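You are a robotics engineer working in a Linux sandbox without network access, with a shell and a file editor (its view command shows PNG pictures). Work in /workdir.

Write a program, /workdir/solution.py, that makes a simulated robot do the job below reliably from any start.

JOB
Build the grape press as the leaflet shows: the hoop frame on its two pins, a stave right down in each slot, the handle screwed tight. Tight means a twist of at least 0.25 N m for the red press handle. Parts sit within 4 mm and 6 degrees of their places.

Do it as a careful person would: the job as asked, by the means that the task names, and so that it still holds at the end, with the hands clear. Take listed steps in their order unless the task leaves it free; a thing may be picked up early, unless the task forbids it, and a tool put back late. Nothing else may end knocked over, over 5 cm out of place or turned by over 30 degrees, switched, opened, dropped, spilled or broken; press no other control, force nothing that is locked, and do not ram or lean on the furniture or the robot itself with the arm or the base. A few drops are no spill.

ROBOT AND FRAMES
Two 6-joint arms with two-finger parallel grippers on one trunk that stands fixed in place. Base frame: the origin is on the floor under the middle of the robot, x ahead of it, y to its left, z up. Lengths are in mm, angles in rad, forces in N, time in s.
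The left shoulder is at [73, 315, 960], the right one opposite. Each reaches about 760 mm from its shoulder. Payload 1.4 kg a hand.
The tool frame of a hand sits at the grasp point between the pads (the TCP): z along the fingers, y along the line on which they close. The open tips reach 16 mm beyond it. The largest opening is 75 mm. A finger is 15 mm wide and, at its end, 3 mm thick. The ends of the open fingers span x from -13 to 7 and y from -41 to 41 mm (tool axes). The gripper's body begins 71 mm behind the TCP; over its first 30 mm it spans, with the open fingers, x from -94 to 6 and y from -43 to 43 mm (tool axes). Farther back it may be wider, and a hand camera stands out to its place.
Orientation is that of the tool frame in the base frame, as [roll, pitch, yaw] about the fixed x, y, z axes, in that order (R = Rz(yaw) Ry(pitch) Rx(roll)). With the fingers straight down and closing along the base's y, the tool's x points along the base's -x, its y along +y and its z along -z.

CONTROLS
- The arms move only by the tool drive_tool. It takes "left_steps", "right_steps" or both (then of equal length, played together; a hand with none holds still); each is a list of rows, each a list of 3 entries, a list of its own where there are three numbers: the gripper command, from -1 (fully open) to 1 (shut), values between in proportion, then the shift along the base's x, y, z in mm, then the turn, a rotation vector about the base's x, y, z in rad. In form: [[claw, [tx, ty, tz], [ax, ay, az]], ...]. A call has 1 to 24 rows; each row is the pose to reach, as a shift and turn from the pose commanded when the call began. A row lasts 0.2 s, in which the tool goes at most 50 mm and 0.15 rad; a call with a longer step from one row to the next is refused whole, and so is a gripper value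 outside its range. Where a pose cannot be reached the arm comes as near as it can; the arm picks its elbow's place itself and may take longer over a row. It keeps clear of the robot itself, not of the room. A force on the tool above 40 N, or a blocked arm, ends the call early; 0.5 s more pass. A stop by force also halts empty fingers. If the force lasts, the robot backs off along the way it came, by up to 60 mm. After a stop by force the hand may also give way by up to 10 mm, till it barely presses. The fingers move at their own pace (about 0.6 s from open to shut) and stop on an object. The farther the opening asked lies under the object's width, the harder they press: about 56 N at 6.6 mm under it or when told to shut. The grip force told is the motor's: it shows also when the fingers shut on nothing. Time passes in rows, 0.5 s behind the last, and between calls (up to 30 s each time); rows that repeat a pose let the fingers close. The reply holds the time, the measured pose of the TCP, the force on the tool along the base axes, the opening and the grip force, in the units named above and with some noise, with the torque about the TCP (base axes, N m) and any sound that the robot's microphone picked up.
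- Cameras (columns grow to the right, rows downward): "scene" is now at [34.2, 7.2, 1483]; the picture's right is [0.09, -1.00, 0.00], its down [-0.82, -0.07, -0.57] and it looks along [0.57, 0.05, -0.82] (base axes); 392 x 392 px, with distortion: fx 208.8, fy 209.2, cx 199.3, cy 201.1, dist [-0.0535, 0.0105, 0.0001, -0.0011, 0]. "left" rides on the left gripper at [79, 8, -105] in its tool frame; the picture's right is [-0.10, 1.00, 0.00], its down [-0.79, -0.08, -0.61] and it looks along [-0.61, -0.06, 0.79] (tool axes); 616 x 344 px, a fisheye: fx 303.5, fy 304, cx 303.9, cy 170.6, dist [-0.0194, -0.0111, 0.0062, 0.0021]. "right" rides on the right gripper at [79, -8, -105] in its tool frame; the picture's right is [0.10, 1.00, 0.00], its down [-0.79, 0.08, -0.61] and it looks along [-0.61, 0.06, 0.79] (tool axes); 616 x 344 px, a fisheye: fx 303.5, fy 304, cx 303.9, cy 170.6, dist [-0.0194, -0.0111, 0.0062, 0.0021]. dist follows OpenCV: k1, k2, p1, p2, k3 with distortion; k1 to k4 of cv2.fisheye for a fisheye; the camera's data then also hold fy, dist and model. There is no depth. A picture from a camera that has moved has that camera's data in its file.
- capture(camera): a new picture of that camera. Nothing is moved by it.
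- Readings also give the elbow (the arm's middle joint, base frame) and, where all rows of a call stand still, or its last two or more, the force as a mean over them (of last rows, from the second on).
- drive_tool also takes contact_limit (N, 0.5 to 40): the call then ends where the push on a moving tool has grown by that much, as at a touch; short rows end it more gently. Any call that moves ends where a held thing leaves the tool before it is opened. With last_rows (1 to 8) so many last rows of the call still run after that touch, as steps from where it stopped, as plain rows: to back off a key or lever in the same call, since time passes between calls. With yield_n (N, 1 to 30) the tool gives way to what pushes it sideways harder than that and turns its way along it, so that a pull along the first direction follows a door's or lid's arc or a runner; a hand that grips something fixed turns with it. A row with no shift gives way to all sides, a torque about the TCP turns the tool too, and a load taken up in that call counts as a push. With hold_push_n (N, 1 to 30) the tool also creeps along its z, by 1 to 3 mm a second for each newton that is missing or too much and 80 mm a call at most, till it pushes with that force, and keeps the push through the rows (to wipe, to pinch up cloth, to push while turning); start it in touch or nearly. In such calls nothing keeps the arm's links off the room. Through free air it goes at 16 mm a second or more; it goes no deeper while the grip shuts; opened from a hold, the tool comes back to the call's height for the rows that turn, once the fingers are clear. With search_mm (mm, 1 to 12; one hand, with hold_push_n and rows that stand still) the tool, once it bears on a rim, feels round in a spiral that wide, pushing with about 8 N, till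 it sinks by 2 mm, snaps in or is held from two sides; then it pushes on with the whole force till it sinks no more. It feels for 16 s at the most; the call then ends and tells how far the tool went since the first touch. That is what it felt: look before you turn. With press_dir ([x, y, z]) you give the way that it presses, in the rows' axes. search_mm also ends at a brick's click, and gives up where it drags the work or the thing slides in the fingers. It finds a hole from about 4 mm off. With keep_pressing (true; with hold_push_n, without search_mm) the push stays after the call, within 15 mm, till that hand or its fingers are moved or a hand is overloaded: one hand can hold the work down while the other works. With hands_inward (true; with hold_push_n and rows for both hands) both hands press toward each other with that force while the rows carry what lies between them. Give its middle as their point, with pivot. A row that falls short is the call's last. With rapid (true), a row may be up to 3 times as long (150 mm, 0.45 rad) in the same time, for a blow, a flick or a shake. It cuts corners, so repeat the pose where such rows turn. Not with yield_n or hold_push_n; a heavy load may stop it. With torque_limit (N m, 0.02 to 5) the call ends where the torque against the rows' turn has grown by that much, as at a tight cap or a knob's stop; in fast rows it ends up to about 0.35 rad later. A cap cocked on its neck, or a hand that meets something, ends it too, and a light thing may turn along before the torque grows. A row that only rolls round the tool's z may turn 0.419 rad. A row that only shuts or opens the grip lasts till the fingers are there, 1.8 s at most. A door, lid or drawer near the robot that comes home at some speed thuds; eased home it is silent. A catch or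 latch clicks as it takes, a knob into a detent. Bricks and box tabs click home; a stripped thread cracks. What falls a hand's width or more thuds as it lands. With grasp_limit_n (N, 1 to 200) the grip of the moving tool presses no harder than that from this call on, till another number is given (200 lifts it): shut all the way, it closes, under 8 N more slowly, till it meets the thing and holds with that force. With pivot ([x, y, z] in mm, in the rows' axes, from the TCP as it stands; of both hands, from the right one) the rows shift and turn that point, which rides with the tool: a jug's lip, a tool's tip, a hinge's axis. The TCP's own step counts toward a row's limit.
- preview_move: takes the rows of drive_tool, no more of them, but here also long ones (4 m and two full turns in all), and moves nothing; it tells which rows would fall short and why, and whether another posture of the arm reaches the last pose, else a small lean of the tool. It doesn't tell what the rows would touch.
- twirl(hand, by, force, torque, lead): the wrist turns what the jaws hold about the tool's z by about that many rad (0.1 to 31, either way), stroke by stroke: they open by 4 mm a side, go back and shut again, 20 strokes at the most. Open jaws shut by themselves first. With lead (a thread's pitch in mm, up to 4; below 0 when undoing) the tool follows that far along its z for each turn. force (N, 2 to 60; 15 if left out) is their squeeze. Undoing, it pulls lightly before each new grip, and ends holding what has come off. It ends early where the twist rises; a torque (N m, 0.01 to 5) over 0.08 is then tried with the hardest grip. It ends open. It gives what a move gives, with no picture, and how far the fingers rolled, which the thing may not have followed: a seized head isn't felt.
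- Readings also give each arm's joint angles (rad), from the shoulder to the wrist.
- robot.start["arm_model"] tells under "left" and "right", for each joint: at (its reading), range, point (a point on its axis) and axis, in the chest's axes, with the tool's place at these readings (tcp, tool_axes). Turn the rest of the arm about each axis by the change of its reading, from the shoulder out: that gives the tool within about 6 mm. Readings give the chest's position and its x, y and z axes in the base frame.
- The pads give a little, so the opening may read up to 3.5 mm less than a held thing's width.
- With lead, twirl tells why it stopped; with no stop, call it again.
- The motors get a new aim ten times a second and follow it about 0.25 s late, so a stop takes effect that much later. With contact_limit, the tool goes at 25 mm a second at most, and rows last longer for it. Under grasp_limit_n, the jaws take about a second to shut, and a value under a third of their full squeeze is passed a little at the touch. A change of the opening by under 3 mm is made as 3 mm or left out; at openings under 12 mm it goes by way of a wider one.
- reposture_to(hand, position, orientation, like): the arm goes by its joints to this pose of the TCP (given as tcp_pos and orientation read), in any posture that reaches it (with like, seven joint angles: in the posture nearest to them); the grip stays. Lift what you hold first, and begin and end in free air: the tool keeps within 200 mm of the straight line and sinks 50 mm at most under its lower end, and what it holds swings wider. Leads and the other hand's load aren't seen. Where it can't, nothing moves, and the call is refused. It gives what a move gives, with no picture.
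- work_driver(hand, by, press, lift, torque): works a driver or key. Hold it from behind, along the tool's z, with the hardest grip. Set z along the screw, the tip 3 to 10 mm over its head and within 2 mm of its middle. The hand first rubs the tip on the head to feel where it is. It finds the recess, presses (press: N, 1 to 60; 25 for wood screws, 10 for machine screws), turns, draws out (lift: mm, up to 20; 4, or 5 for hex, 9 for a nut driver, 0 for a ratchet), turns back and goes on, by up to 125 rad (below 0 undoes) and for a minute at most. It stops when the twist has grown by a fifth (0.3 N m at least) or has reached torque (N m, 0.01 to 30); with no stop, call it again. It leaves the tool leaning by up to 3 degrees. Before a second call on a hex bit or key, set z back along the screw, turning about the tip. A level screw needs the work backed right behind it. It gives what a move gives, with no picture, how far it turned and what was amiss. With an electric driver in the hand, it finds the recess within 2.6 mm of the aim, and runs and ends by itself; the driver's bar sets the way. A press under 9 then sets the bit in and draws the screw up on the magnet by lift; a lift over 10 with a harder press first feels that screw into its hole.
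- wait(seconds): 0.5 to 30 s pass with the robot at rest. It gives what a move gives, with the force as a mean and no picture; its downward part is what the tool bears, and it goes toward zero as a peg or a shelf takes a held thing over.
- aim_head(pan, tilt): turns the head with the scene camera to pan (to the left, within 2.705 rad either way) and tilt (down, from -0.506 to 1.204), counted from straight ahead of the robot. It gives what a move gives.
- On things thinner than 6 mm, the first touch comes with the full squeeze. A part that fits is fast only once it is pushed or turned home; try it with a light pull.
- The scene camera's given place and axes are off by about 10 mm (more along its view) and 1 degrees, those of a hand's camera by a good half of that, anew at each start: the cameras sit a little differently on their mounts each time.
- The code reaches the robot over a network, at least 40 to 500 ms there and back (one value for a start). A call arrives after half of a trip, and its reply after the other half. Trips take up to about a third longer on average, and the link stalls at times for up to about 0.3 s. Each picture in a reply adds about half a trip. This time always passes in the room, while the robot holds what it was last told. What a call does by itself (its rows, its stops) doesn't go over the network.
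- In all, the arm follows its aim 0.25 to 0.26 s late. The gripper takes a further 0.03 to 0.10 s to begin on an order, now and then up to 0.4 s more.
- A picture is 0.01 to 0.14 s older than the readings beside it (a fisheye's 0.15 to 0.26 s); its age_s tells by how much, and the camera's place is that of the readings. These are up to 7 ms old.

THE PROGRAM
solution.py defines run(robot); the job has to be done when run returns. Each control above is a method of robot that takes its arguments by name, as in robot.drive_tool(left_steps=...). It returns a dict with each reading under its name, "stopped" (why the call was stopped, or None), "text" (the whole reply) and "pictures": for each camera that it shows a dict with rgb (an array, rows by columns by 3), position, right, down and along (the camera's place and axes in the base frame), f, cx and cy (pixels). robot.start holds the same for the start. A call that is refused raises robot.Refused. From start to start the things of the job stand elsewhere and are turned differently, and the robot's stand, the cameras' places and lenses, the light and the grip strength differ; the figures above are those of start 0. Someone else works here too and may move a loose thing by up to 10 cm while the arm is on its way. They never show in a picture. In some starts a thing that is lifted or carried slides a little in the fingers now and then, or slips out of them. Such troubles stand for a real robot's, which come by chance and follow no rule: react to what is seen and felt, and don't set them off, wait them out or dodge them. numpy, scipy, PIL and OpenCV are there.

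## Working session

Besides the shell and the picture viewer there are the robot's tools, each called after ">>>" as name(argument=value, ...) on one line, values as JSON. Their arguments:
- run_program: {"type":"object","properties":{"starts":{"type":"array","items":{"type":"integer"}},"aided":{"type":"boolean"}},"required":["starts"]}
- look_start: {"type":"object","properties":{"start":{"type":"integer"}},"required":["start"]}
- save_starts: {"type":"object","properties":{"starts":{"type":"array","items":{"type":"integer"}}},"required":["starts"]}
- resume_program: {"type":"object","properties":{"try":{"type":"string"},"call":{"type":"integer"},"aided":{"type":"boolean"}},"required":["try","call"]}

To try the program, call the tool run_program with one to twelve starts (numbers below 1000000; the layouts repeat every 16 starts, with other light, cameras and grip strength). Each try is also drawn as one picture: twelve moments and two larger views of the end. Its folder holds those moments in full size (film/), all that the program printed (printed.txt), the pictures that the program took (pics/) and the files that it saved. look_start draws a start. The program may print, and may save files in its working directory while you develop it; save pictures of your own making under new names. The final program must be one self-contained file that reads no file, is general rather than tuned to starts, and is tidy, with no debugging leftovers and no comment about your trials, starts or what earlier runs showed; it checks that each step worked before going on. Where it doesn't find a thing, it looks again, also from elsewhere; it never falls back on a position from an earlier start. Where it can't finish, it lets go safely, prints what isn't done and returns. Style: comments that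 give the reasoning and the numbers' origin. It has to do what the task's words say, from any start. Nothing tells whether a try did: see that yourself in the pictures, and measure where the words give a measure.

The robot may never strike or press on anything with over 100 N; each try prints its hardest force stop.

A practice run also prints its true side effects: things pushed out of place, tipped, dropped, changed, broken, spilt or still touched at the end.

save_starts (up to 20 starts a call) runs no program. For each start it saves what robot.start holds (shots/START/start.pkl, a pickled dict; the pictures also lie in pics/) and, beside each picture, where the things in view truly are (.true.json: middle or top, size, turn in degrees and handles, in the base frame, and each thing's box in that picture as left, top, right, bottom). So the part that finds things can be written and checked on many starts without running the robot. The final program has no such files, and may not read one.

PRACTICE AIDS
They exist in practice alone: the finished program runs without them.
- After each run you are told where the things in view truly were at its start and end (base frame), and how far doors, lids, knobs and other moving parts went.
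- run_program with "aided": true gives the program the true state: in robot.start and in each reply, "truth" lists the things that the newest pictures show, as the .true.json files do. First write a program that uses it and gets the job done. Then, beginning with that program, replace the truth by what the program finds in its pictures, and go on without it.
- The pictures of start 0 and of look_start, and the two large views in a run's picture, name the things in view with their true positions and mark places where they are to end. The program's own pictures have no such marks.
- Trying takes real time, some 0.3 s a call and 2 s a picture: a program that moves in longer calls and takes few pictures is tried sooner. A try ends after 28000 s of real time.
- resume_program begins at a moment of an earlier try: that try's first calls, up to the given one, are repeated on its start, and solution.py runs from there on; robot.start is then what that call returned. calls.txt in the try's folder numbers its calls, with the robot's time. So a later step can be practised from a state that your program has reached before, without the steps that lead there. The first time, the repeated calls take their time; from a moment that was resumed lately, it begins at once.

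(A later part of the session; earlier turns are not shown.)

View /workdir/dev/m.png

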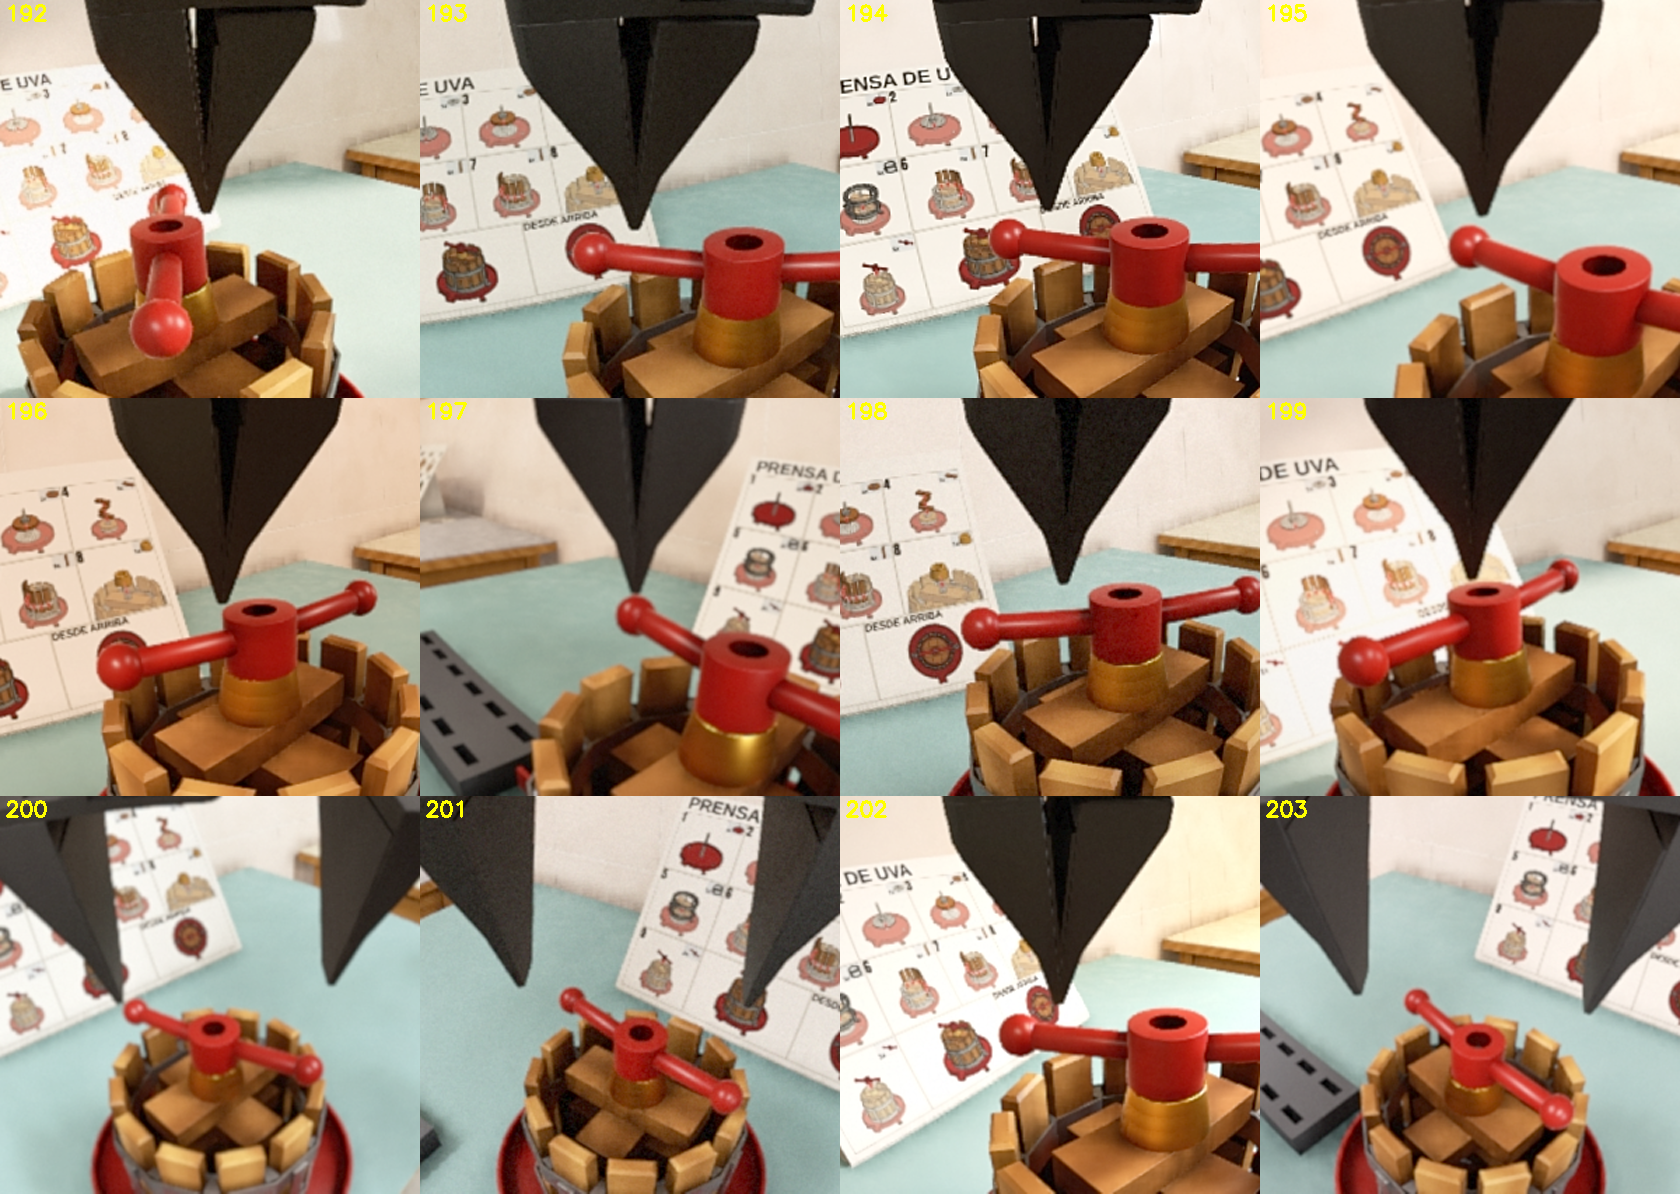

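```bash
cd /workdir && grep -h -E "REPLY|PRINT" runs/061_start19[3457]/log.txt runs/061_start203/log.txt | grep -v "contact\|touch" | cut -c1-230 | head -40; echo; grep -B14 -A6 "PRINT base" runs/061_start197/log.txt | cut -c1-200; echo; grep -B22 "did not stand up" runs/056_start191/log.txt | cut -c1-170
```

```text
 819.7 c379 REPLY drive_tool stopped in row 5 (left hand): the held thing left the tool;  [([511.5, 502.4, 922.7], [0.5, -0.4, -1.3])] {} []
 819.7 c379 PRINT stave 2: stopped in row 5 (left hand): the held thing left the tool; the commanded pose is now the measured one
 850.0 c393 REPLY drive_tool stopped in row 5 (left hand): the held thing left the tool;  [([510.9, 502.2, 922.5], [0.7, -0.4, -0.7])] {} []
 850.0 c393 PRINT stave 2: stopped in row 5 (left hand): the held thing left the tool; the commanded pose is now the measured one
1962.1 c933 PRINT The press is built.
 306.2 c143 REPLY drive_tool stopped in row 6 (left hand): the held thing left the tool;  [([306.6, -156.3, 821.7], [1.5, 0.3, -0.7])] {} []
 306.2 c143 PRINT block 2: stopped in row 6 (left hand): the held thing left the tool; the commanded pose is now the measured one
1142.9 c572 REPLY drive_tool stopped in row 7 (right hand): the held thing left the tool; [([411.5, -382.2, 943.7], [-0.5, 0.2, 0.2])] {'heard': 'thud'} ['heard: thud']
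1142.9 c572 PRINT collar: stopped in row 7 (right hand): the held thing left the tool; the commanded pose is now the measured one
1384.3 c707 PRINT The press is built.
 337.0 c143 REPLY drive_tool stopped in row 6 (right hand): the held thing left the tool; [([545.9, -412.4, 819.0], [2.4, -1.7, -1.4])] {} []
 337.0 c143 PRINT block 2: stopped in row 6 (right hand): the held thing left the tool; the commanded pose is now the measured one
 640.8 c287 PRINT frame: the frame is not in the fingers as it was
1755.9 c829 PRINT The press is built.
 119.7 c50 REPLY drive_tool stopped in row 14 (right hand): the held thing left the tool [([493.6, -366.3, 799.6], [2.5, -1.1, -0.3])] {} []
 119.7 c50 PRINT base: stopped in row 14 (right hand): the held thing left the tool; the commanded pose is now the measured one
1341.3 c626 PRINT stave 12: the stave is not in the fingers as it was
1697.3 c809 PRINT The press is built.
 888.0 c441 PRINT stave 7: the stave is not in the fingers as it was
1537.5 c788 PRINT The press is built.

  92.0 c36   grip 56.0 -> 55.9 at [ 367.5 -596.7  769.8]
  94.0 c38 look 9 right boar:0.91/268(0.8,0.1) coll:0.84/90(1.5,0.1)
  94.0 c38 grip block right hold [ 0.  0.  0.  5. 34. 48.  0.] tilt 10 turns 0 0 0.0s
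  94.0 c38 grip block right hold [ 0.  0.  0.  5. 34. 48.  0.] tilt 10 turns 0 180 0.1s
 103.3 c40   settle right 2 at [ 518.2 -189.4  817.6] miss [-1.  -1.1 -0.6] [ 5.  -1.8 -2. ] lag [ -3.2  -7.5  16.8 -11.5   4.4   0.5]
 103.3 c41 look 10 right base:0.89/166(1.7,0.3) stra:0.83>>0.91/133(2.7,0.6) bloc:0.99/130(1.0,0.4) bloc:0.95/163(0.4,0.1) bloc:0.93/163(1.0,0.5)
 106.5 c42   settle right 1 at [ 515.3 -191.   782.1] miss [1.8 0.3 1.9] [-0.8 -6.4  3.3] lag [ 0.5 -3.5 -2.5 -0.1 -2.4  2.9]
 106.5 c43 look 11 right stra:0.79/151(0.3,0.1) bloc:0.98/128(0.1,0.0) bloc:0.92/159(0.1,0.0) bloc:0.89/163(0.1,0.1)
 110.8 c45   settle right 2 at [ 518.5 -190.6  785.2] miss [-1.3 -0.1 -1.2] [-0.8  3.9 -1.1] lag [ 0.3 -0.8  5.7 -1.6  0.  -1.3]
 112.3 c46   slide [ -0.  -0. -22.] short [0.7 0.2 0.3] F [-0.9, 0.1, 0.1] lag [ 0.4 -0.8  0.4 -3.9 -1.2 -4.9]
 113.7 c47   grip 0.0 -> 33.1 at [ 516.9 -190.4  761.8]
 115.6 c48   slide [ 0.  0. 55.] short [ 0.8 -1.   3.1] F [0.6, 0.0, -1.2] lag [-0.9 -3.4 -5.8  6.2 -5.  -5.6]
 115.6 c49 look 12 right base:0.81/120(0.8,0.1) stra:0.79>>0.89/138(2.1,0.3) bloc:0.98/163(0.6,0.0) bloc:0.94/163(0.3,0.0) bloc:0.89/102(0.2,0.2)
 119.7 c50 REPLY drive_tool stopped in row 14 (right hand): the held thing left the tool [([493.6, -366.3, 799.6], [2.5, -1.1, -0.3])] {} []
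 119.7 c50 PRINT base: stopped in row 14 (right hand): the held thing left the tool; the commanded pose is now the measured one
 127.5 c54 look 13 scene rack:0.72/1800(0.3,0.1) base:0.82/507(0.2,0.0) fram:0.58/1011(0.2,0.0) handl:0.84/148(0.2,0.1) bloc:0.70/163(0.1,0.0) stra:0.86/199(0.3,0.2) bloc:0.69/163(0.1,0.0) boar:0.87/2
 127.5 c54    as block 0.87
 127.5 c54   locate block True [0. 0.] -> [ 500.  -335.1] yaw 31
 134.2 c55   settle right 1 at [ 407.  -326.9  930.2] miss [ 0.2 -0.8  0.6] [ 0.8 -4.4 -2.8] lag [-2.7 -3.1  1.9 -3.1  1.1 -0.4]
 134.2 c56 look 14 right hand:0.95(0.1) base:0.80/516(2.6,0.2) handl:0.88/128(0.7,0.3) bloc:0.90/69(0.4,0.1) bloc:0.89/163(0.3,0.0) bloc:0.96/163(1.0,0.5) stra:0.85/145(0.9,1.4) boar:0.98/191(0.6,0.1)
 134.2 c56 touch ('left', array([459.9, -18.4, 794.3]), 'tilt 18', array([-132.,  -12.,    0.]))

1430.2 c726   orient handle True -158 -> -151 0.29 vs 0.04 0.4s
1430.2 c726 look 175 left base:0.61/486(2.6,0.2) handl:0.65/144(0.8,0.4)
1434.2 c727   settle left 1 at [428.6  76.3 964.5] miss [-0.6 -0.6 -0. ] [-2.   1.2 -1.4] lag [ 0.2 -0.8  0.1  0.3 -1.9 -0.1]
1435.8 c728   slide [ -0.  -0. -45.] short [ 0.1 -1.3 -1.2] F [-0.4, 0.5, -0.3] lag [-1.5  5.  -1.6 -2.2 -2.7 -1.1]
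1439.8 c730   crank 55 lag 6 r 39 z 163.7 [-1.3, 3.7, -2.1]
1441.0 c731   push [ 3.4 -4.9  0. ] at [471.   70.2 920.4] short [ 1.5  3.1 -2. ] F [-2.5, 4.4, 1.5]
1441.0 c731   crank 54 lag -1 r 39 z 164.0 [-2.5, 4.4, 1.5]
1442.3 c732   push [ 4.5 -6.6  0. ] at [471.2  69.8 920.5] short [ 1.8  3.1 -2. ] F [-4.9, 7.2, 0.3]
1442.3 c732   crank 53 lag -1 r 38 z 164.0 [-4.9, 7.2, 0.3]
1443.5 c733   push [ 5.5 -8.3  0. ] at [472.3  68.2 920.8] short [ 1.   4.5 -2.4] F [-4.0, 7.2, -0.5]
1443.5 c733   crank 51 lag -3 r 38 z 164.4 [-4.0, 7.2, -0.5]
1444.8 c734   push [ 5.6 -9.5  0. ] at [472.6  67.2 920.8] short [ 2.3  4.2 -2.3] F [-6.6, 8.1, -0.6]
1444.8 c734   crank 49 lag -1 r 37 z 164.4 [-6.6, 8.1, -0.6]
1446.0 c735   push [  5.9 -10.5   0. ] at [473.4  65.2 921.2] short [ 2.2  5.5 -2.8] F [-6.5, 10.1, -0.8]
1446.0 c735   crank 46 lag -3 r 36 z 164.8 [-6.5, 10.1, -0.8]
1447.3 c736   push [  5.3 -10.8   0. ] at [475.6  61.6 921.2] short [ 1.7  7.7 -2.8] F [-4.6, 9.9, -1.7]
1447.3 c736   crank 40 lag -7 r 35 z 164.8 [-4.6, 9.9, -1.7]
1448.5 c737   push [  4.  -11.3   0. ] at [476.5  58.3 921.6] short [ 4.1  7.5 -3.1] F [-6.7, 11.4, 1.2]
1448.5 c737   crank 34 lag -5 r 34 z 165.2 [-6.7, 11.4, 1.2]
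1452.2 c739   slide [ 0.  0. 45.] short [-0.1  0.   0.9] F [0.1, 0.6, 0.0] lag [-1.1  2.4 -8.9 11.1  4.2  4.6]
1452.2 c740   orient handle True 14 -> 18 0.28 vs 0.07 0.4s
1452.2 c740 look 176 left base:0.72/701(2.9,0.2) handl:0.74/147(1.2,0.4)
1452.2 c740 PRINT handle tight: the handle did not stand up to the push
```

```bash
cd /workdir && cat src/d_arm.py
```

```text
# ----------------------------------------------------------------------------------------------
# An arm: what its readings mean, and how to move it truly
# ----------------------------------------------------------------------------------------------

STIFFNESS = np.array([80e3, 80e3, 80e3, 10e3, 10e3, 10e3])  # N mm per rad of a joint's lag, from lag against force
# By how much friction holds each joint behind its command, turning backward and forward, as measured at rest.
LAGS = np.array([[-3.0, -13.0, -9.0, -1.0, -5.5, -5.0], [4.0, 11.5, 2.5, 4.5, 4.5, 3.0]]) * 1e-3
RUN_UP = np.array([10.0, 0.0, 0.0, 0.0, 9.0, 9.0]) * 1e-3  # more than the backlash of the joints that bear no weight
# An arm's errors, sized from comparing its readings with its camera: the six joints' zeros; the sag of three joints;
# two links' lengths and the sideways offset; a step at the tool; a step at the shoulder; and a rest that is local.
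REST_ERROR = np.array([0.5, 0.5, 0.5, 2e-3, 2e-3, 2e-3])
ERROR_SIZE = np.r_[0.01, 0.02, 0.02, 0.055, 0.025, 0.035, 0.01, 0.01, 0.01, 3.0, 3.0, 3.0,
                   1.0, 1.0, 3.0, 6e-3, 6e-3, 1e-3, 12.0, 6.0, 7.0, 8e-3, 8e-3, 1e-3, REST_ERROR]
NO_WRENCH = np.zeros(6)


class Setback(Exception):
    """A step did not work; it can be tried again."""


def wrench_of(force, lever=(0.0, 0.0, 0.0)):
    """The wrench of a force that acts lever away from the TCP."""
    return np.r_[force, np.cross(lever, force)]


def true_pose(side, q, errors):
    upper, fore, hand = np.sin(np.cumsum(q[1:4]) - [0.0, FOREARM_BEND, 0.0])
    q = q + errors[:6]
    q[1:4] += errors[6:9] * [0.6 * upper + 0.4 * fore, fore, hand]  # sag grows with the weight's lever
    elbow, wrist, T = links(side, q)
    shoulder = ARM_AXIS[side] + rot_z(q[0]) @ SHOULDER
    T[:3, 3] += errors[9:12] @ [(elbow - shoulder) / UPPER_ARM, (wrist - elbow) / FOREARM, toward(q[0] + np.pi / 2)]
    T = shifted(T @ moved(np.eye(4), errors[12:18]), -shoulder)
    return moved(shifted(moved(np.eye(4), errors[18:24]) @ T, shoulder), errors[24:])


class Arm(Placed):
    """T is the tool's true pose as far as it is known. Paths are lists of joint angles, one for each row."""

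    def __init__(self, robot, side, on_reply):
        self.robot, self.side, self.on_reply = robot, side, on_reply
        self.axis, self.errors = ARM_AXIS[side], np.zeros(len(ERROR_SIZE))
        self.parent, self.step, self.lags, self.turned = None, np.zeros(6), LAGS.copy(), np.zeros(6)
        self.load, self.claw, self.q = None, -1.0, None
        self.hand = Body('hand', hand_shape(OPEN), np.eye(4))
        self.hand.parent = self
        self.read(robot.start)
        self.forget()

    def read(self, reply):
        turn = Rotation.from_euler('xyz', reply[self.side + '_orientation']).as_matrix()
        self.q = joints_for(self.side, pose(turn, reply[self.side + '_tcp_pos']))
        self.posture, self.width = list(reply[self.side + '_joint angles']), reply[self.side + '_grip_width']
        self.local, self.hand.shape = self.pose_at(self.q), hand_shape(round(self.width * 2) / 2)

    def distance(self, points):
        """From the arm's upright axis."""
        return np.linalg.norm(np.asarray(points)[..., :2] - self.axis[:2], axis=-1)

    def pose_at(self, q):
        return true_pose(self.side, q, self.errors)

    def slopes(self):
        return slopes(lambda errors: true_pose(self.side, self.q, errors), self.errors)

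    def correct(self, change):
        self.errors = self.errors + change
        self.local = self.pose_at(self.q)

    def solve(self, T, rounds=3):
        """The joint readings at which the tool truly has the pose T."""
        told = T
        for _ in range(rounds):
            q = joints_for(self.side, told)
            told = T @ inv(self.pose_at(q)) @ forward(self.side, q)
        return joints_for(self.side, told)

    def forget(self):
        """Rows count from the pose last commanded, which is unknown at first, after a stop and after a push by force."""
        self.aim, self.led, self.commanded, self.in_step = self.q, self.q, forward(self.side, self.q), False

    def resync(self):
        """Makes the commanded pose known again, if need be: it becomes the present one, which also ends any push."""
        if not self.in_step:
            self.forget()
            turn = Rotation.from_matrix(self.commanded[:3, :3]).as_euler('xyz')
            with contextlib.suppress(self.robot.Refused):
                self.on_reply(self.robot.reposture_to(hand=self.side, position=self.commanded[:3, 3].tolist(),
                                                      orientation=turn.tolist(), like=self.posture))
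                self.in_step = True

    def drive(self, steps, **options):
        """Plays rows of shift and turn with the present grip."""
        rows = [[self.claw, step[:3].tolist(), step[3:].tolist()] for step in steps]
        try:
            reply = self.robot.drive_tool(**{self.side + '_steps': rows}, **options)
        except self.robot.Refused as refusal:
            raise Setback(f'a move of the {self.side} arm was refused: {refusal}') from refusal
        self.on_reply(reply)
        # A row that falls short also ends the call; only the text tells of that.
        trouble = reply['stopped'] or next((line for line in reply['text'].splitlines() if 'out of reach' in line), None)
        if trouble or options:
            self.forget()
        if trouble:
            raise Setback(trouble)

    def send(self, poses):
        """Plays commanded poses, with more rows between them where a step would be too long."""
        rows, last = [], self.commanded
        for T in poses:
            step = step_between(last, T)
            n = int(max(np.linalg.norm(step[:3]) / 48.0, np.linalg.norm(step[3:]) / 0.145)) + 1
            rows += [moved(last, step * (k + 1) / n) for k in range(n)]
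            last = T
        for part in np.array_split(np.array(rows), (len(rows) + 23) // 24):
            self.drive([step_between(self.commanded, T) for T in part])
            self.commanded = part[-1]

    def lead(self, q, wrench):
        """How far the joints' commands must lead for the tool to exert the wrench and bear its load."""
        if self.load is not None:
            lever = self.pose_at(q)[:3, :3] @ apply(self.load.local, self.load.shape.box.mean(0))
            wrench = wrench + wrench_of(WEIGHTS[self.load.name] * UP, lever)
        return slopes(lambda angles: forward(self.side, angles), q).T @ wrench / STIFFNESS if wrench.any() else 0.0

    def follow(self, path, wrench=NO_WRENCH, hold=1):
        """Goes along the path, each joint led by its lag. The wrench may be one for each row."""
        poses = []
        for q, exerted in zip(path, np.broadcast_to(wrench, (len(path), 6))):
            led = q + self.lead(q, exerted)
            change, self.aim, self.led = led - self.led, q, led
            back = (change * self.turned < 0.0) & (np.abs(change) > 6e-4)
            self.turned = np.where(back, change, self.turned + np.copysign(change, self.turned))  # since it last reversed
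            lag = np.where(self.turned < 0.0, *self.lags)
            lag[1] *= 0.1 + 0.9 * self.distance(forward(self.side, q)[:3, 3]) / 480.0  # grows with the load
            poses.append(forward(self.side, np.clip(led + lag, LOWEST - RESERVE, HIGHEST + RESERVE)))
        self.send(poses + poses[-1:] * hold)

    def learn_lags(self):
        """To be called at rest in free air. The joints stick and slip, so one miss counts only in part."""
        ran = np.abs(self.turned) > np.where(RUN_UP > 0.0, 0.005, 0.05)
        miss = self.aim - self.q
        miss[1:4] -= miss[2] * np.array([-0.5, 1.0, -0.5])  # noise in the readings, where it hardly moves the tool
        self.lags[(self.turned >= 0.0).astype(int), np.arange(6)] += 0.25 * ran * np.clip(miss, -0.006, 0.006)
        self.lags = np.clip(self.lags, LAGS - 0.005, LAGS + 0.005)

    def insist(self, most=3.0):
        """Brings the tool to the height aimed at, against a sticking shoulder or with up to most N on what is under it."""
        force, give = 0.0, np.sum(slopes(lambda q: forward(self.side, q), self.aim)[2] ** 2 / STIFFNESS)  # mm a newton
        while abs(self.shortfall()[2]) > 1.8 and abs(force) < most:
            force += np.sign(force or self.shortfall()[2]) * np.clip(abs(self.shortfall()[2]) / give, 0.6, most - abs(force) + 0.01)
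            self.follow([self.aim], wrench_of(force * UP), hold=0)
            if force * self.shortfall()[2] < 0.0:
                break

    def shortfall(self):
        return self.pose_at(self.aim)[:3, 3] - self.at

    def line(self, T, pace):
        """The path straight from the pose aimed at to T, at up to pace mm a row."""
        start = self.pose_at(self.aim)
        step = step_between(start, T)
        n = int(max(np.linalg.norm(step[:3]), 300.0 * np.linalg.norm(step[3:])) / pace) + 1
        return [self.solve(moved(start, step * (k + 1) / n)) for k in range(n)]

    def slide(self, by, pace=12.0, insist=0.0):
        """Shifts the tool straight; returns by how much it falls short, as a vector."""
        self.follow(self.line(shifted(self.pose_at(self.aim), by), pace))
        self.insist(insist)
        return self.shortfall()

    def swing(self, point, turn):
        """Turns the tool about the upright through the point."""
        about = upright(*point)
        self.follow(self.line(spun(about, turn) @ inv(about) @ self.pose_at(self.aim), 7.0))

    def wiggle(self, point):
        """Swings to and fro till what has jammed under the tool sinks."""
        for turn in (0.045, -0.09, 0.045):
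            if self.shortfall()[2] < -8.0:
                self.swing(point, turn)
        return self.shortfall()

    def settle(self, T, path=(), rounds=5):
        """Comes to rest at T in free air, ready to go straight down from there.

        The three sideways joints always come from the same side, so their backlash repeats. Sinking leaves
        them as they are, so the run-up is repeated till they stand right."""
        q = self.solve(T)
        for tries in range(rounds):
            if tries == 3:  # a miss that lasts may lie in the commanded pose
                self.in_step = False
                self.resync()
            self.follow([*path] + [q - share * RUN_UP for share in (1.0, 1.0, 0.6, 0.3, 0.0)])
            if np.linalg.norm((T[:3, 3] - self.at) / [12.0, 12.0, 30.0]) > 1.0:  # more than friction and sag explain
                self.in_step = False
                raise Setback(f'the {self.side} arm did not get to its place')
            self.learn_lags()
            path, miss = (), step_between(self.pose_at(np.where(RUN_UP > 0.0, self.q, q)), T)
            if np.linalg.norm(miss[:3]) < 0.8 and np.linalg.norm(miss[3:]) < 0.006:
                break
        if self.shortfall()[2] > 3.0:
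            self.insist()

    def rise(self, height):
        """Goes straight up by the height, or as far as the joints allow."""
        path = self.line(shifted(self.pose_at(self.aim), height * UP), 15.0)
        self.follow([self.aim, *itertools.takewhile(lambda q: leeway(q) > min(leeway(self.aim) - 0.01, 0.02), path)])

    def aim_grip(self, width):
        """Sets the opening for the rows to come; 0 holds with the full force."""
        self.claw = float(np.clip(1.0 - 2.0 * width / OPEN, -1.0, 1.0))

    def open_to(self, width):
        self.aim_grip(width)
        self.send([self.commanded] * 2)
```

```bash
cd /workdir && cat src/a_geom.py src/c_parts.py
```

```text
"""Builds the grape press in the leaflet's order: strainer, round board, three blocks crosswise, hoop frame,
twelve staves, collar, handle.

The arms are soft and their readings are degrees off, so the cameras lead. Every picture is matched against
the known shapes of the parts, and one Kalman filter keeps both the parts' places and each arm's errors.
The same softness gives forces: a joint that is commanded beyond where it can go pushes in proportion.

Lengths are in mm, angles in rad, forces in N. The world frame is the robot's base frame. A part's own frame
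has its origin in the middle of its underside, z up. Sizes were measured in close pictures of the parts.
"""
import contextlib
import functools
import itertools
from collections import Counter, namedtuple

import cv2
import numpy as np
from scipy.linalg import block_diag
from scipy.spatial import ConvexHull
from scipy.spatial.transform import Rotation

# ----------------------------------------------------------------------------------------------
# Poses (4 x 4 matrices) and the arms' kinematics
# ----------------------------------------------------------------------------------------------

TABLE_Z = 740.0
UP = np.array([0.0, 0.0, 1.0])
DOWN = np.diag([-1.0, 1.0, -1.0])  # the tool's axes with the fingers straight down, closing along y


def unit(v):
    v = np.asarray(v, float)
    return v / np.linalg.norm(v, axis=-1, keepdims=True)


def wrap(a, period=2 * np.pi):
    return (a + period / 2) % period - period / 2


def ramp(x, zero, one):
    return np.clip((x - zero) / (one - zero), 0.0, 1.0)


def rot_x(a):
    c, s = np.cos(a), np.sin(a)
    return np.array([[1, 0, 0], [0, c, -s], [0, s, c]])


def rot_y(a):
    c, s = np.cos(a), np.sin(a)
    return np.array([[c, 0, s], [0, 1, 0], [-s, 0, c]])


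def rot_z(a):
    c, s = np.cos(a), np.sin(a)
    return np.array([[c, -s, 0], [s, c, 0], [0, 0, 1]])


def expm(v):
    return cv2.Rodrigues(np.array(v, float))[0]


def logm(R):
    return Rotation.from_matrix(R).as_rotvec()


def pose(R, p):
    T = np.eye(4)
    T[:3, :3], T[:3, 3] = R, p
    return T


def upright(x, y, z, yaw=0.0):
    return pose(rot_z(yaw), [x, y, z])


def spun(T, yaw):
    return T @ upright(0.0, 0.0, 0.0, yaw)


def inv(T):
    return pose(T[:3, :3].T, -T[:3, :3].T @ T[:3, 3])


def apply(T, P):
    return np.asarray(P, float) @ T[:3, :3].T + T[:3, 3]


def shifted(T, by):
    return pose(T[:3, :3], T[:3, 3] + by)


def moved(T, step):
    """T shifted by step[:3] and turned about its own origin by step[3:] (world axes)."""
    return pose(expm(step[3:]) @ T[:3, :3], T[:3, 3] + step[:3])


def step_between(A, B):
    """The step that moves A to B."""
    return np.r_[B[:3, 3] - A[:3, 3], logm(B[:3, :3] @ A[:3, :3].T)]


def bearing(v):
    return np.arctan2(v[1], v[0])


def toward(angle):
    return np.array([np.cos(angle), np.sin(angle), 0.0])


def hull(points):
    xy = np.asarray(points)[..., :2].reshape(-1, 2)
    return xy[ConvexHull(xy).vertices]


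def depth_in(points, at):
    """How far the places at lie inside the points' hull, seen from above; below 0 outside."""
    corners = hull(points)
    sides, to = np.roll(corners, -1, 0) - corners, np.asarray(at)[..., None, :2] - corners
    inward = np.min((to[..., 1] * sides[:, 0] - to[..., 0] * sides[:, 1]) / np.linalg.norm(sides, axis=1), -1)
    along = np.clip(np.sum(to * sides, -1) / np.sum(sides ** 2, 1), 0.0, 1.0)
    return np.where(inward > 0.0, inward, -np.linalg.norm(to - along[..., None] * sides, axis=-1).min(-1))


def tool_axes(heading, tilt):
    """Fingers that lean from straight down by tilt, tips toward the heading, and close level across it.

    The camera is then behind and under them."""
    return rot_z(heading) @ rot_y(-tilt) @ DOWN


# The links, from robot.start["arm_model"]. The joints are: azimuth, shoulder, elbow, wrist pitch, wrist yaw, roll.
ARM_AXIS = {'left': np.array([60.0, 300.0, 0.0]), 'right': np.array([60.0, -300.0, 0.0])}
SHOULDER = np.array([20.0, 0.0, 960.0])  # from the foot of the arm's upright axis
UPPER_ARM, FOREARM, FOREARM_BEND = 264.0, np.hypot(245.0, 60.0), np.arctan2(60.0, 245.0)
WRIST_LINK = 74.0
WRIST = np.array([-44.0, 0.0, -166.3])  # where the last two axes meet, in the tool frame
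LOWEST = np.array([-2.5, -1.5, FOREARM_BEND + 0.32, -1.53, -1.53, -2.05])  # the elbow keeps 7 mm of reach in hand
HIGHEST = np.array([2.5, 2.0, 3.0, 1.53, 1.53, 2.05])
RESERVE = np.array([0.03, 0.03, 0.13, 0.025, 0.025, 0.025])  # by how much a command may lie beyond these


def links(side, q):
    """The elbow's and the wrist pitch joint's places, and the tool's pose."""
    azimuth, shoulder, elbow, pitch, yaw, roll = q
    turn, lean = rot_z(azimuth), shoulder + elbow + pitch - np.pi
    first = SHOULDER + rot_y(shoulder)[:, 2] * UPPER_ARM
    second = first + rot_y(shoulder + elbow - FOREARM_BEND)[:, 2] * FOREARM
    third = second - rot_y(lean)[:, 2] * WRIST_LINK
    first, second, third = ARM_AXIS[side] + np.array([first, second, third]) @ turn.T
    R = turn @ rot_y(lean) @ rot_x(yaw) @ rot_z(roll) @ DOWN
    return first, second, pose(R, third - R @ WRIST)


def forward(side, q):
    return links(side, q)[2]


def joints_for(side, T):
    """The joint angles for a tool pose. Beyond reach, the elbow comes out straight."""
    wrist = apply(T, WRIST) - ARM_AXIS[side]
    azimuth = bearing(wrist)
    M = rot_z(-azimuth) @ T[:3, :3] @ DOWN
    lean, yaw, roll = np.arctan2(M[0, 2], M[2, 2]), -np.arcsin(np.clip(M[1, 2], -1, 1)), np.arctan2(M[1, 0], M[1, 1])
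    out = np.hypot(wrist[0], wrist[1]) + WRIST_LINK * np.sin(lean) - SHOULDER[0]
    up = wrist[2] + WRIST_LINK * np.cos(lean) - SHOULDER[2]
    bend = np.arccos(np.clip((out ** 2 + up ** 2 - UPPER_ARM ** 2 - FOREARM ** 2) / (2 * UPPER_ARM * FOREARM), -1, 1))
    shoulder = np.arctan2(out, up) - np.arctan2(FOREARM * np.sin(bend), UPPER_ARM + FOREARM * np.cos(bend))
    elbow = bend + FOREARM_BEND
    return np.array([azimuth, shoulder, elbow, lean + np.pi - shoulder - elbow, yaw, roll])


def leeway(q):
    """How far the nearest joint is from its limit."""
    return min(np.min(q - LOWEST), np.min(HIGHEST - q))


def slopes(function, x):
    """The steps of a pose per unit of each entry of x, as columns."""
    T = function(x)
    return np.array([step_between(T, function(x + 1e-4 * e)) for e in np.eye(len(x))]).T / 1e-4


# ----------------------------------------------------------------------------------------------
# The parts and the hand
# ----------------------------------------------------------------------------------------------

PAN_RADIUS, PAN_FLOOR, PAN_RIM = 112.0, 34.0, 47.0  # the base's frame has x along the pins and the spout at -y
SPOUT_GAP, SPOUT_SIDE = 0.17, 15.0  # the wall is open by this angle either side of the spout; its sides stand at this x
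SPINDLE_TOP, PIN_AT, PIN_TOP = 180.0, 91.6, 53.0
FRAME_INNER, FRAME_OUTER, FRAME_TOP, SLOT_AT = 60.0, 76.0, 84.0, 68.0  # a twelve-sided ring, a slot in each side
STAVE_WIDTH, STAVE_THICKNESS, STAVE_LENGTH = 26.0, 10.0, 115.0
HANDLE_HUB, HANDLE_ARM, HANDLE_ARM_Z = 15.6, 61.5, 16.0
POCKETS = [upright(42.0 * (i - 2.5), 52.0 * (j - 0.5), 5.0) for j in range(2) for i in range(6)]  # in the rack's frame
OPEN = 75.0
WEIGHTS = {'strainer': 1.0, 'board': 1.3, 'block': 0.4, 'frame': 4.0, 'stave': 0.2, 'collar': 1.4, 'handle': 1.2}


def rectangle(half_x, half_y, x=0.0, y=0.0):
    return np.array([[x - half_x, y - half_y], [x + half_x, y - half_y], [x + half_x, y + half_y], [x - half_x, y + half_y]])


def turned(outline, angle):
    return np.asarray(outline, float) @ rot_z(angle)[:2, :2].T


def yaws(step_deg, span_deg):
    return np.radians(np.arange(0.0, span_deg, step_deg))


def with_spout(shape):
    shape.prism(rectangle(SPOUT_SIDE + 1.5, 14.0, y=-122.0), 30.0, PAN_FLOOR, edges=False)
    shape.line([-SPOUT_SIDE - 1.5, -136.0, 30.0], [SPOUT_SIDE + 1.5, -136.0, 30.0])
    for side in (-1, 1):
        shape.prism(rectangle(1.5, 12.0, side * SPOUT_SIDE, -124.0), 30.0, PAN_RIM, edges=False)
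        corners = [[side * (SPOUT_SIDE + 1.5), y, z] for y, z in ((-112, 30), (-136, 30), (-136, PAN_RIM), (-112, PAN_RIM))]
        for a, b in zip(corners, corners[1:]):
            shape.line(a, b)
    return shape


def base_shape():
    shape, low = with_spout(Shape('red', (32.0, 45.0), yaws(10, 360))), 27.0
    start, end = -np.pi / 2 + SPOUT_GAP, 1.5 * np.pi - SPOUT_GAP
    for z in (low, PAN_RIM):
        shape.circle(PAN_RADIUS, z, start=start, end=end)
    shape.cone(PAN_RADIUS, low, PAN_RADIUS, PAN_RIM, rims=(False, False), hides=False)
    shape.cone(PAN_RADIUS, low, PAN_RADIUS, PAN_FLOOR, rims=(False, False))
    angles = np.linspace(start, end, 21)
    for a, b in zip(angles, angles[1:]):
        wall = [r * toward(t)[:2] for r in (PAN_RADIUS - 4.0, PAN_RADIUS) for t in (a, b)]
        shape.prism(wall, low, PAN_RIM, edges=False)
    for pin in ((-PIN_AT, 0.0), (PIN_AT, 0.0)):
        shape.cone(4.0, PAN_FLOOR, 4.0, PIN_TOP - 6.0, pin, rims=(False, True))
        shape.cone(4.0, PIN_TOP - 6.0, 0.5, PIN_TOP, pin, rims=(False, False))
    shape.cone(6.8, PAN_FLOOR, 6.8, SPINDLE_TOP - 7.0, rims=(True, False))
    shape.cone(6.8, SPINDLE_TOP - 7.0, 5.0, SPINDLE_TOP, rims=(False, True))
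    return shape


def frame_shape():
    shape = with_lugs(Shape('iron', (78.0,)))
    half = np.tan(np.pi / 12)
    for k, angle in enumerate(yaws(30, 360)):
        side = turned([[r, r * half * s] for r, s in ((FRAME_INNER, -1), (FRAME_OUTER, -1), (FRAME_OUTER, 1), (FRAME_INNER, 1))], angle)
        slot = turned([[62.2, -13.7], [62.2, 13.7]], angle)
        for low, high in ((0.0, 17.5), (66.0, FRAME_TOP)):
            shape.prism(side, low, high, edges=False)
            for z in (low, high):
                shape.line([*side[1], z], [*side[2], z])
                shape.line([*side[3], z], [*side[0], z])
            shape.line([*slot[0], high], [*slot[1], high])
        if k % 3 == 0:
            post = turned(rectangle(1.7, 6.0, FRAME_OUTER + 1.7), angle)
            shape.prism(post, 0.0, 81.0, edges=False)
            for corner in post[1:3]:
                shape.line([*corner, 17.5], [*corner, 66.0])
    return shape


def with_lugs(shape):
    for side in (-1, 1):
        shape.cone(11.1, 0.0, 11.1, 5.0, (side * PIN_AT, 0.0))
        shape.circle(4.3, 5.0, (side * PIN_AT, 0.0))
    return shape


def disc_shape(stuff, thickness, hub, height, hole):
    shape = Shape(stuff, (1.0, thickness - 1.0))
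    shape.cone(56.0, 0.0, 56.0, thickness, rims=(thickness > 5.0, True))
    shape.cone(hub, thickness, hub, height)
    shape.circle(hole, height)
    return shape


def block_shape():
    shape = Shape('wood', (2.0, 16.0), yaws(10, 180))
    shape.prism(rectangle(48.0, 17.0), 0.0, 18.0)
    shape.circle(7.7, 18.0)
    return shape


def collar_shape():
    shape = Shape('brass', (15.0, 3.0))
    shape.cone(20.0, 0.0, 15.6, 22.0)
    shape.circle(7.7, 0.0)
    shape.circle(7.7, 22.0)
    return shape


def with_rods(shape):
    rod, ball = 5.5, 9.0
    for side in (-1, 1):
        root, neck, end = (np.array([side * r, 0.0, HANDLE_ARM_Z]) for r in (HANDLE_HUB, HANDLE_ARM - ball, HANDLE_ARM))
        shape.rounds.append((root, neck, rod, rod))
        shape.solid([p + rod * rot_x(a)[:, 1] for p in (root, end) for a in yaws(60, 360)])
        shape.balls.append((end, ball))
        shape.solid(end + 0.65 * ball * np.array(list(itertools.product((-1, 1), repeat=3))))
    return shape


def handle_shape():
    shape = with_rods(Shape('red', (HANDLE_ARM_Z, HANDLE_ARM_Z + 3.0), yaws(6, 180)))
    shape.cone(HANDLE_HUB, 0.0, HANDLE_HUB, 25.7)
    shape.circle(7.1, 25.7)
    return shape


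def stave_shape():
    shape, bevel = Shape('wood'), 2.0
    rings = [np.c_[rectangle(STAVE_WIDTH / 2 - inset, STAVE_THICKNESS / 2 - inset), np.full(4, z)]
             for inset, z in ((bevel, 0.0), (0.0, bevel), (0.0, STAVE_LENGTH - bevel), (bevel, STAVE_LENGTH))]
    shape.solid(np.concatenate(rings))
    for ring in rings:
        shape.loop(ring)
    for a, b in zip(rings[1], rings[2]):
        shape.line(a, b)
    return shape


def rack_shape():
    shape = Shape('iron', (5.0, 28.0), yaws(4, 180))
    shape.prism(rectangle(131.0, 45.3), 0.0, 30.0)
    return shape


def full_rack_shape():
    """The dark rack is best found by the block of staves that stand in it."""
    shape = Shape('wood', (105.0, 70.0), yaws(4, 180), crowded=True)
    shape.prism(rectangle(118.0, 31.0), 30.0, 120.0, edges=False)
    return shape


SHAPES = {'base': base_shape(), 'frame': frame_shape(), 'block': block_shape(), 'collar': collar_shape(),
          'strainer': disc_shape('steel', 3.4, 15.8, 22.0, 7.3), 'board': disc_shape('wood', 15.4, 20.0, 30.0, 7.7),
          'handle': handle_shape(), 'stave': stave_shape(), 'rack': rack_shape(), 'full rack': full_rack_shape(),
          # Most edges of the base, the frame and the handle fit at any yaw. These features tell the right one.
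          'base features': with_spout(Shape('red', turns=yaws(4, 360))), 'frame features': with_lugs(Shape('iron', turns=yaws(5, 180))),
          'handle features': with_rods(Shape('red', turns=yaws(6, 180))), 'block features': block_shape()}
# After a fall, a stave lies on its face, and the collar may lie on its head or on its side, which tapers by 0.2 rad.
FELLED = rot_y(np.pi / 2) @ rot_z(np.pi / 2)
SHAPES.update({'lying stave': SHAPES['stave'].laid(FELLED, (2.5, 8.0), yaws(10, 180)),
               'upturned collar': SHAPES['collar'].laid(rot_y(np.pi), (7.0, 19.0)),
               'lying collar': SHAPES['collar'].laid(rot_y(np.pi / 2 + 0.2), (12.0, 22.0))})

# A finger in the tool frame: at each z, its thickness and the x of its back edge. Its front is at x = 7.
FINGER = np.array([[16.0, 2.3, -6.8], [-10.8, 7.1, -25.1], [-50.0, 22.3, -51.8], [-62.0, 22.3, -60.0]])
CAMERA = np.array([79.0, 0.0, -105.0])
PINCH = np.array([-1.5, 0.0, 8.0])  # the spot of the pads that takes things: near the tips, for the parts are low
TIPS = np.array([7.0, 0.0, 16.0])  # the corner that is lowest when the fingers lean


@functools.cache
def hand_shape(width):
    shape = Shape('black')
    for side in (-1, 1):
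        inner = side * width / 2
        sections = [[[x, inner + side * t, z] for x in (7.0, back) for t in (0.0, thickness)] for z, thickness, back in FINGER]
        for a, b in zip(sections, sections[1:]):
            shape.solid(a + b)
            shape.line(a[1], b[1])
        tip = sections[0]
        shape.line(tip[0], tip[1])
        shape.line(tip[0], tip[2])
        shape.line(tip[2], [-41.6, inner, -35.0])
    shape.prism(rectangle(52.0, 62.0, -43.0), -100.0, -60.0, edges=False)
    shape.prism(rectangle(48.0, 45.0, -44.0), -215.0, -100.0, edges=False)
    return shape


@functools.cache
def hand_spheres(width):
    """Rows of x, y, z and radius that wrap the hand, for keeping it clear of things."""
    rows = []
    for z in np.r_[16.0, np.arange(11.0, -70.0, -7.0)]:
        thickness, back = (np.interp(-z, -FINGER[:, 0], FINGER[:, k]) for k in (1, 2))
        rows += [[x, side * (width / 2 + t), z, 0.0] for x in np.linspace(7.0, back, int((7.0 - back) / 8.0) + 2)
                 for side in (-1, 1) for t in (0.0, thickness)]
    # The gripper's body as the task gives it, and somewhat wider farther back; the camera (a 30 mm cube) on its arm.
    for z, half in ((-69.0, 38.0), (-81.0, 40.0), (-93.0, 42.0), (-110.0, 44.0), (-130.0, 40.0)):
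        rows += [[x, y, z, 8.0] for x in np.linspace(-86.0, -2.0, 9) for y in np.linspace(-half, half, 9)
                 if z > -70.0 or x in (-86.0, -2.0) or abs(y) == half]
    rows += [[86.0, y, -115.0, 23.0] for y in (-8.0, 8.0)] + [[x, 0.0, -135.0, 18.0] for x in (15.0, 35.0, 55.0)]
    return np.array(rows + [[*WRIST, 45.0]])
```

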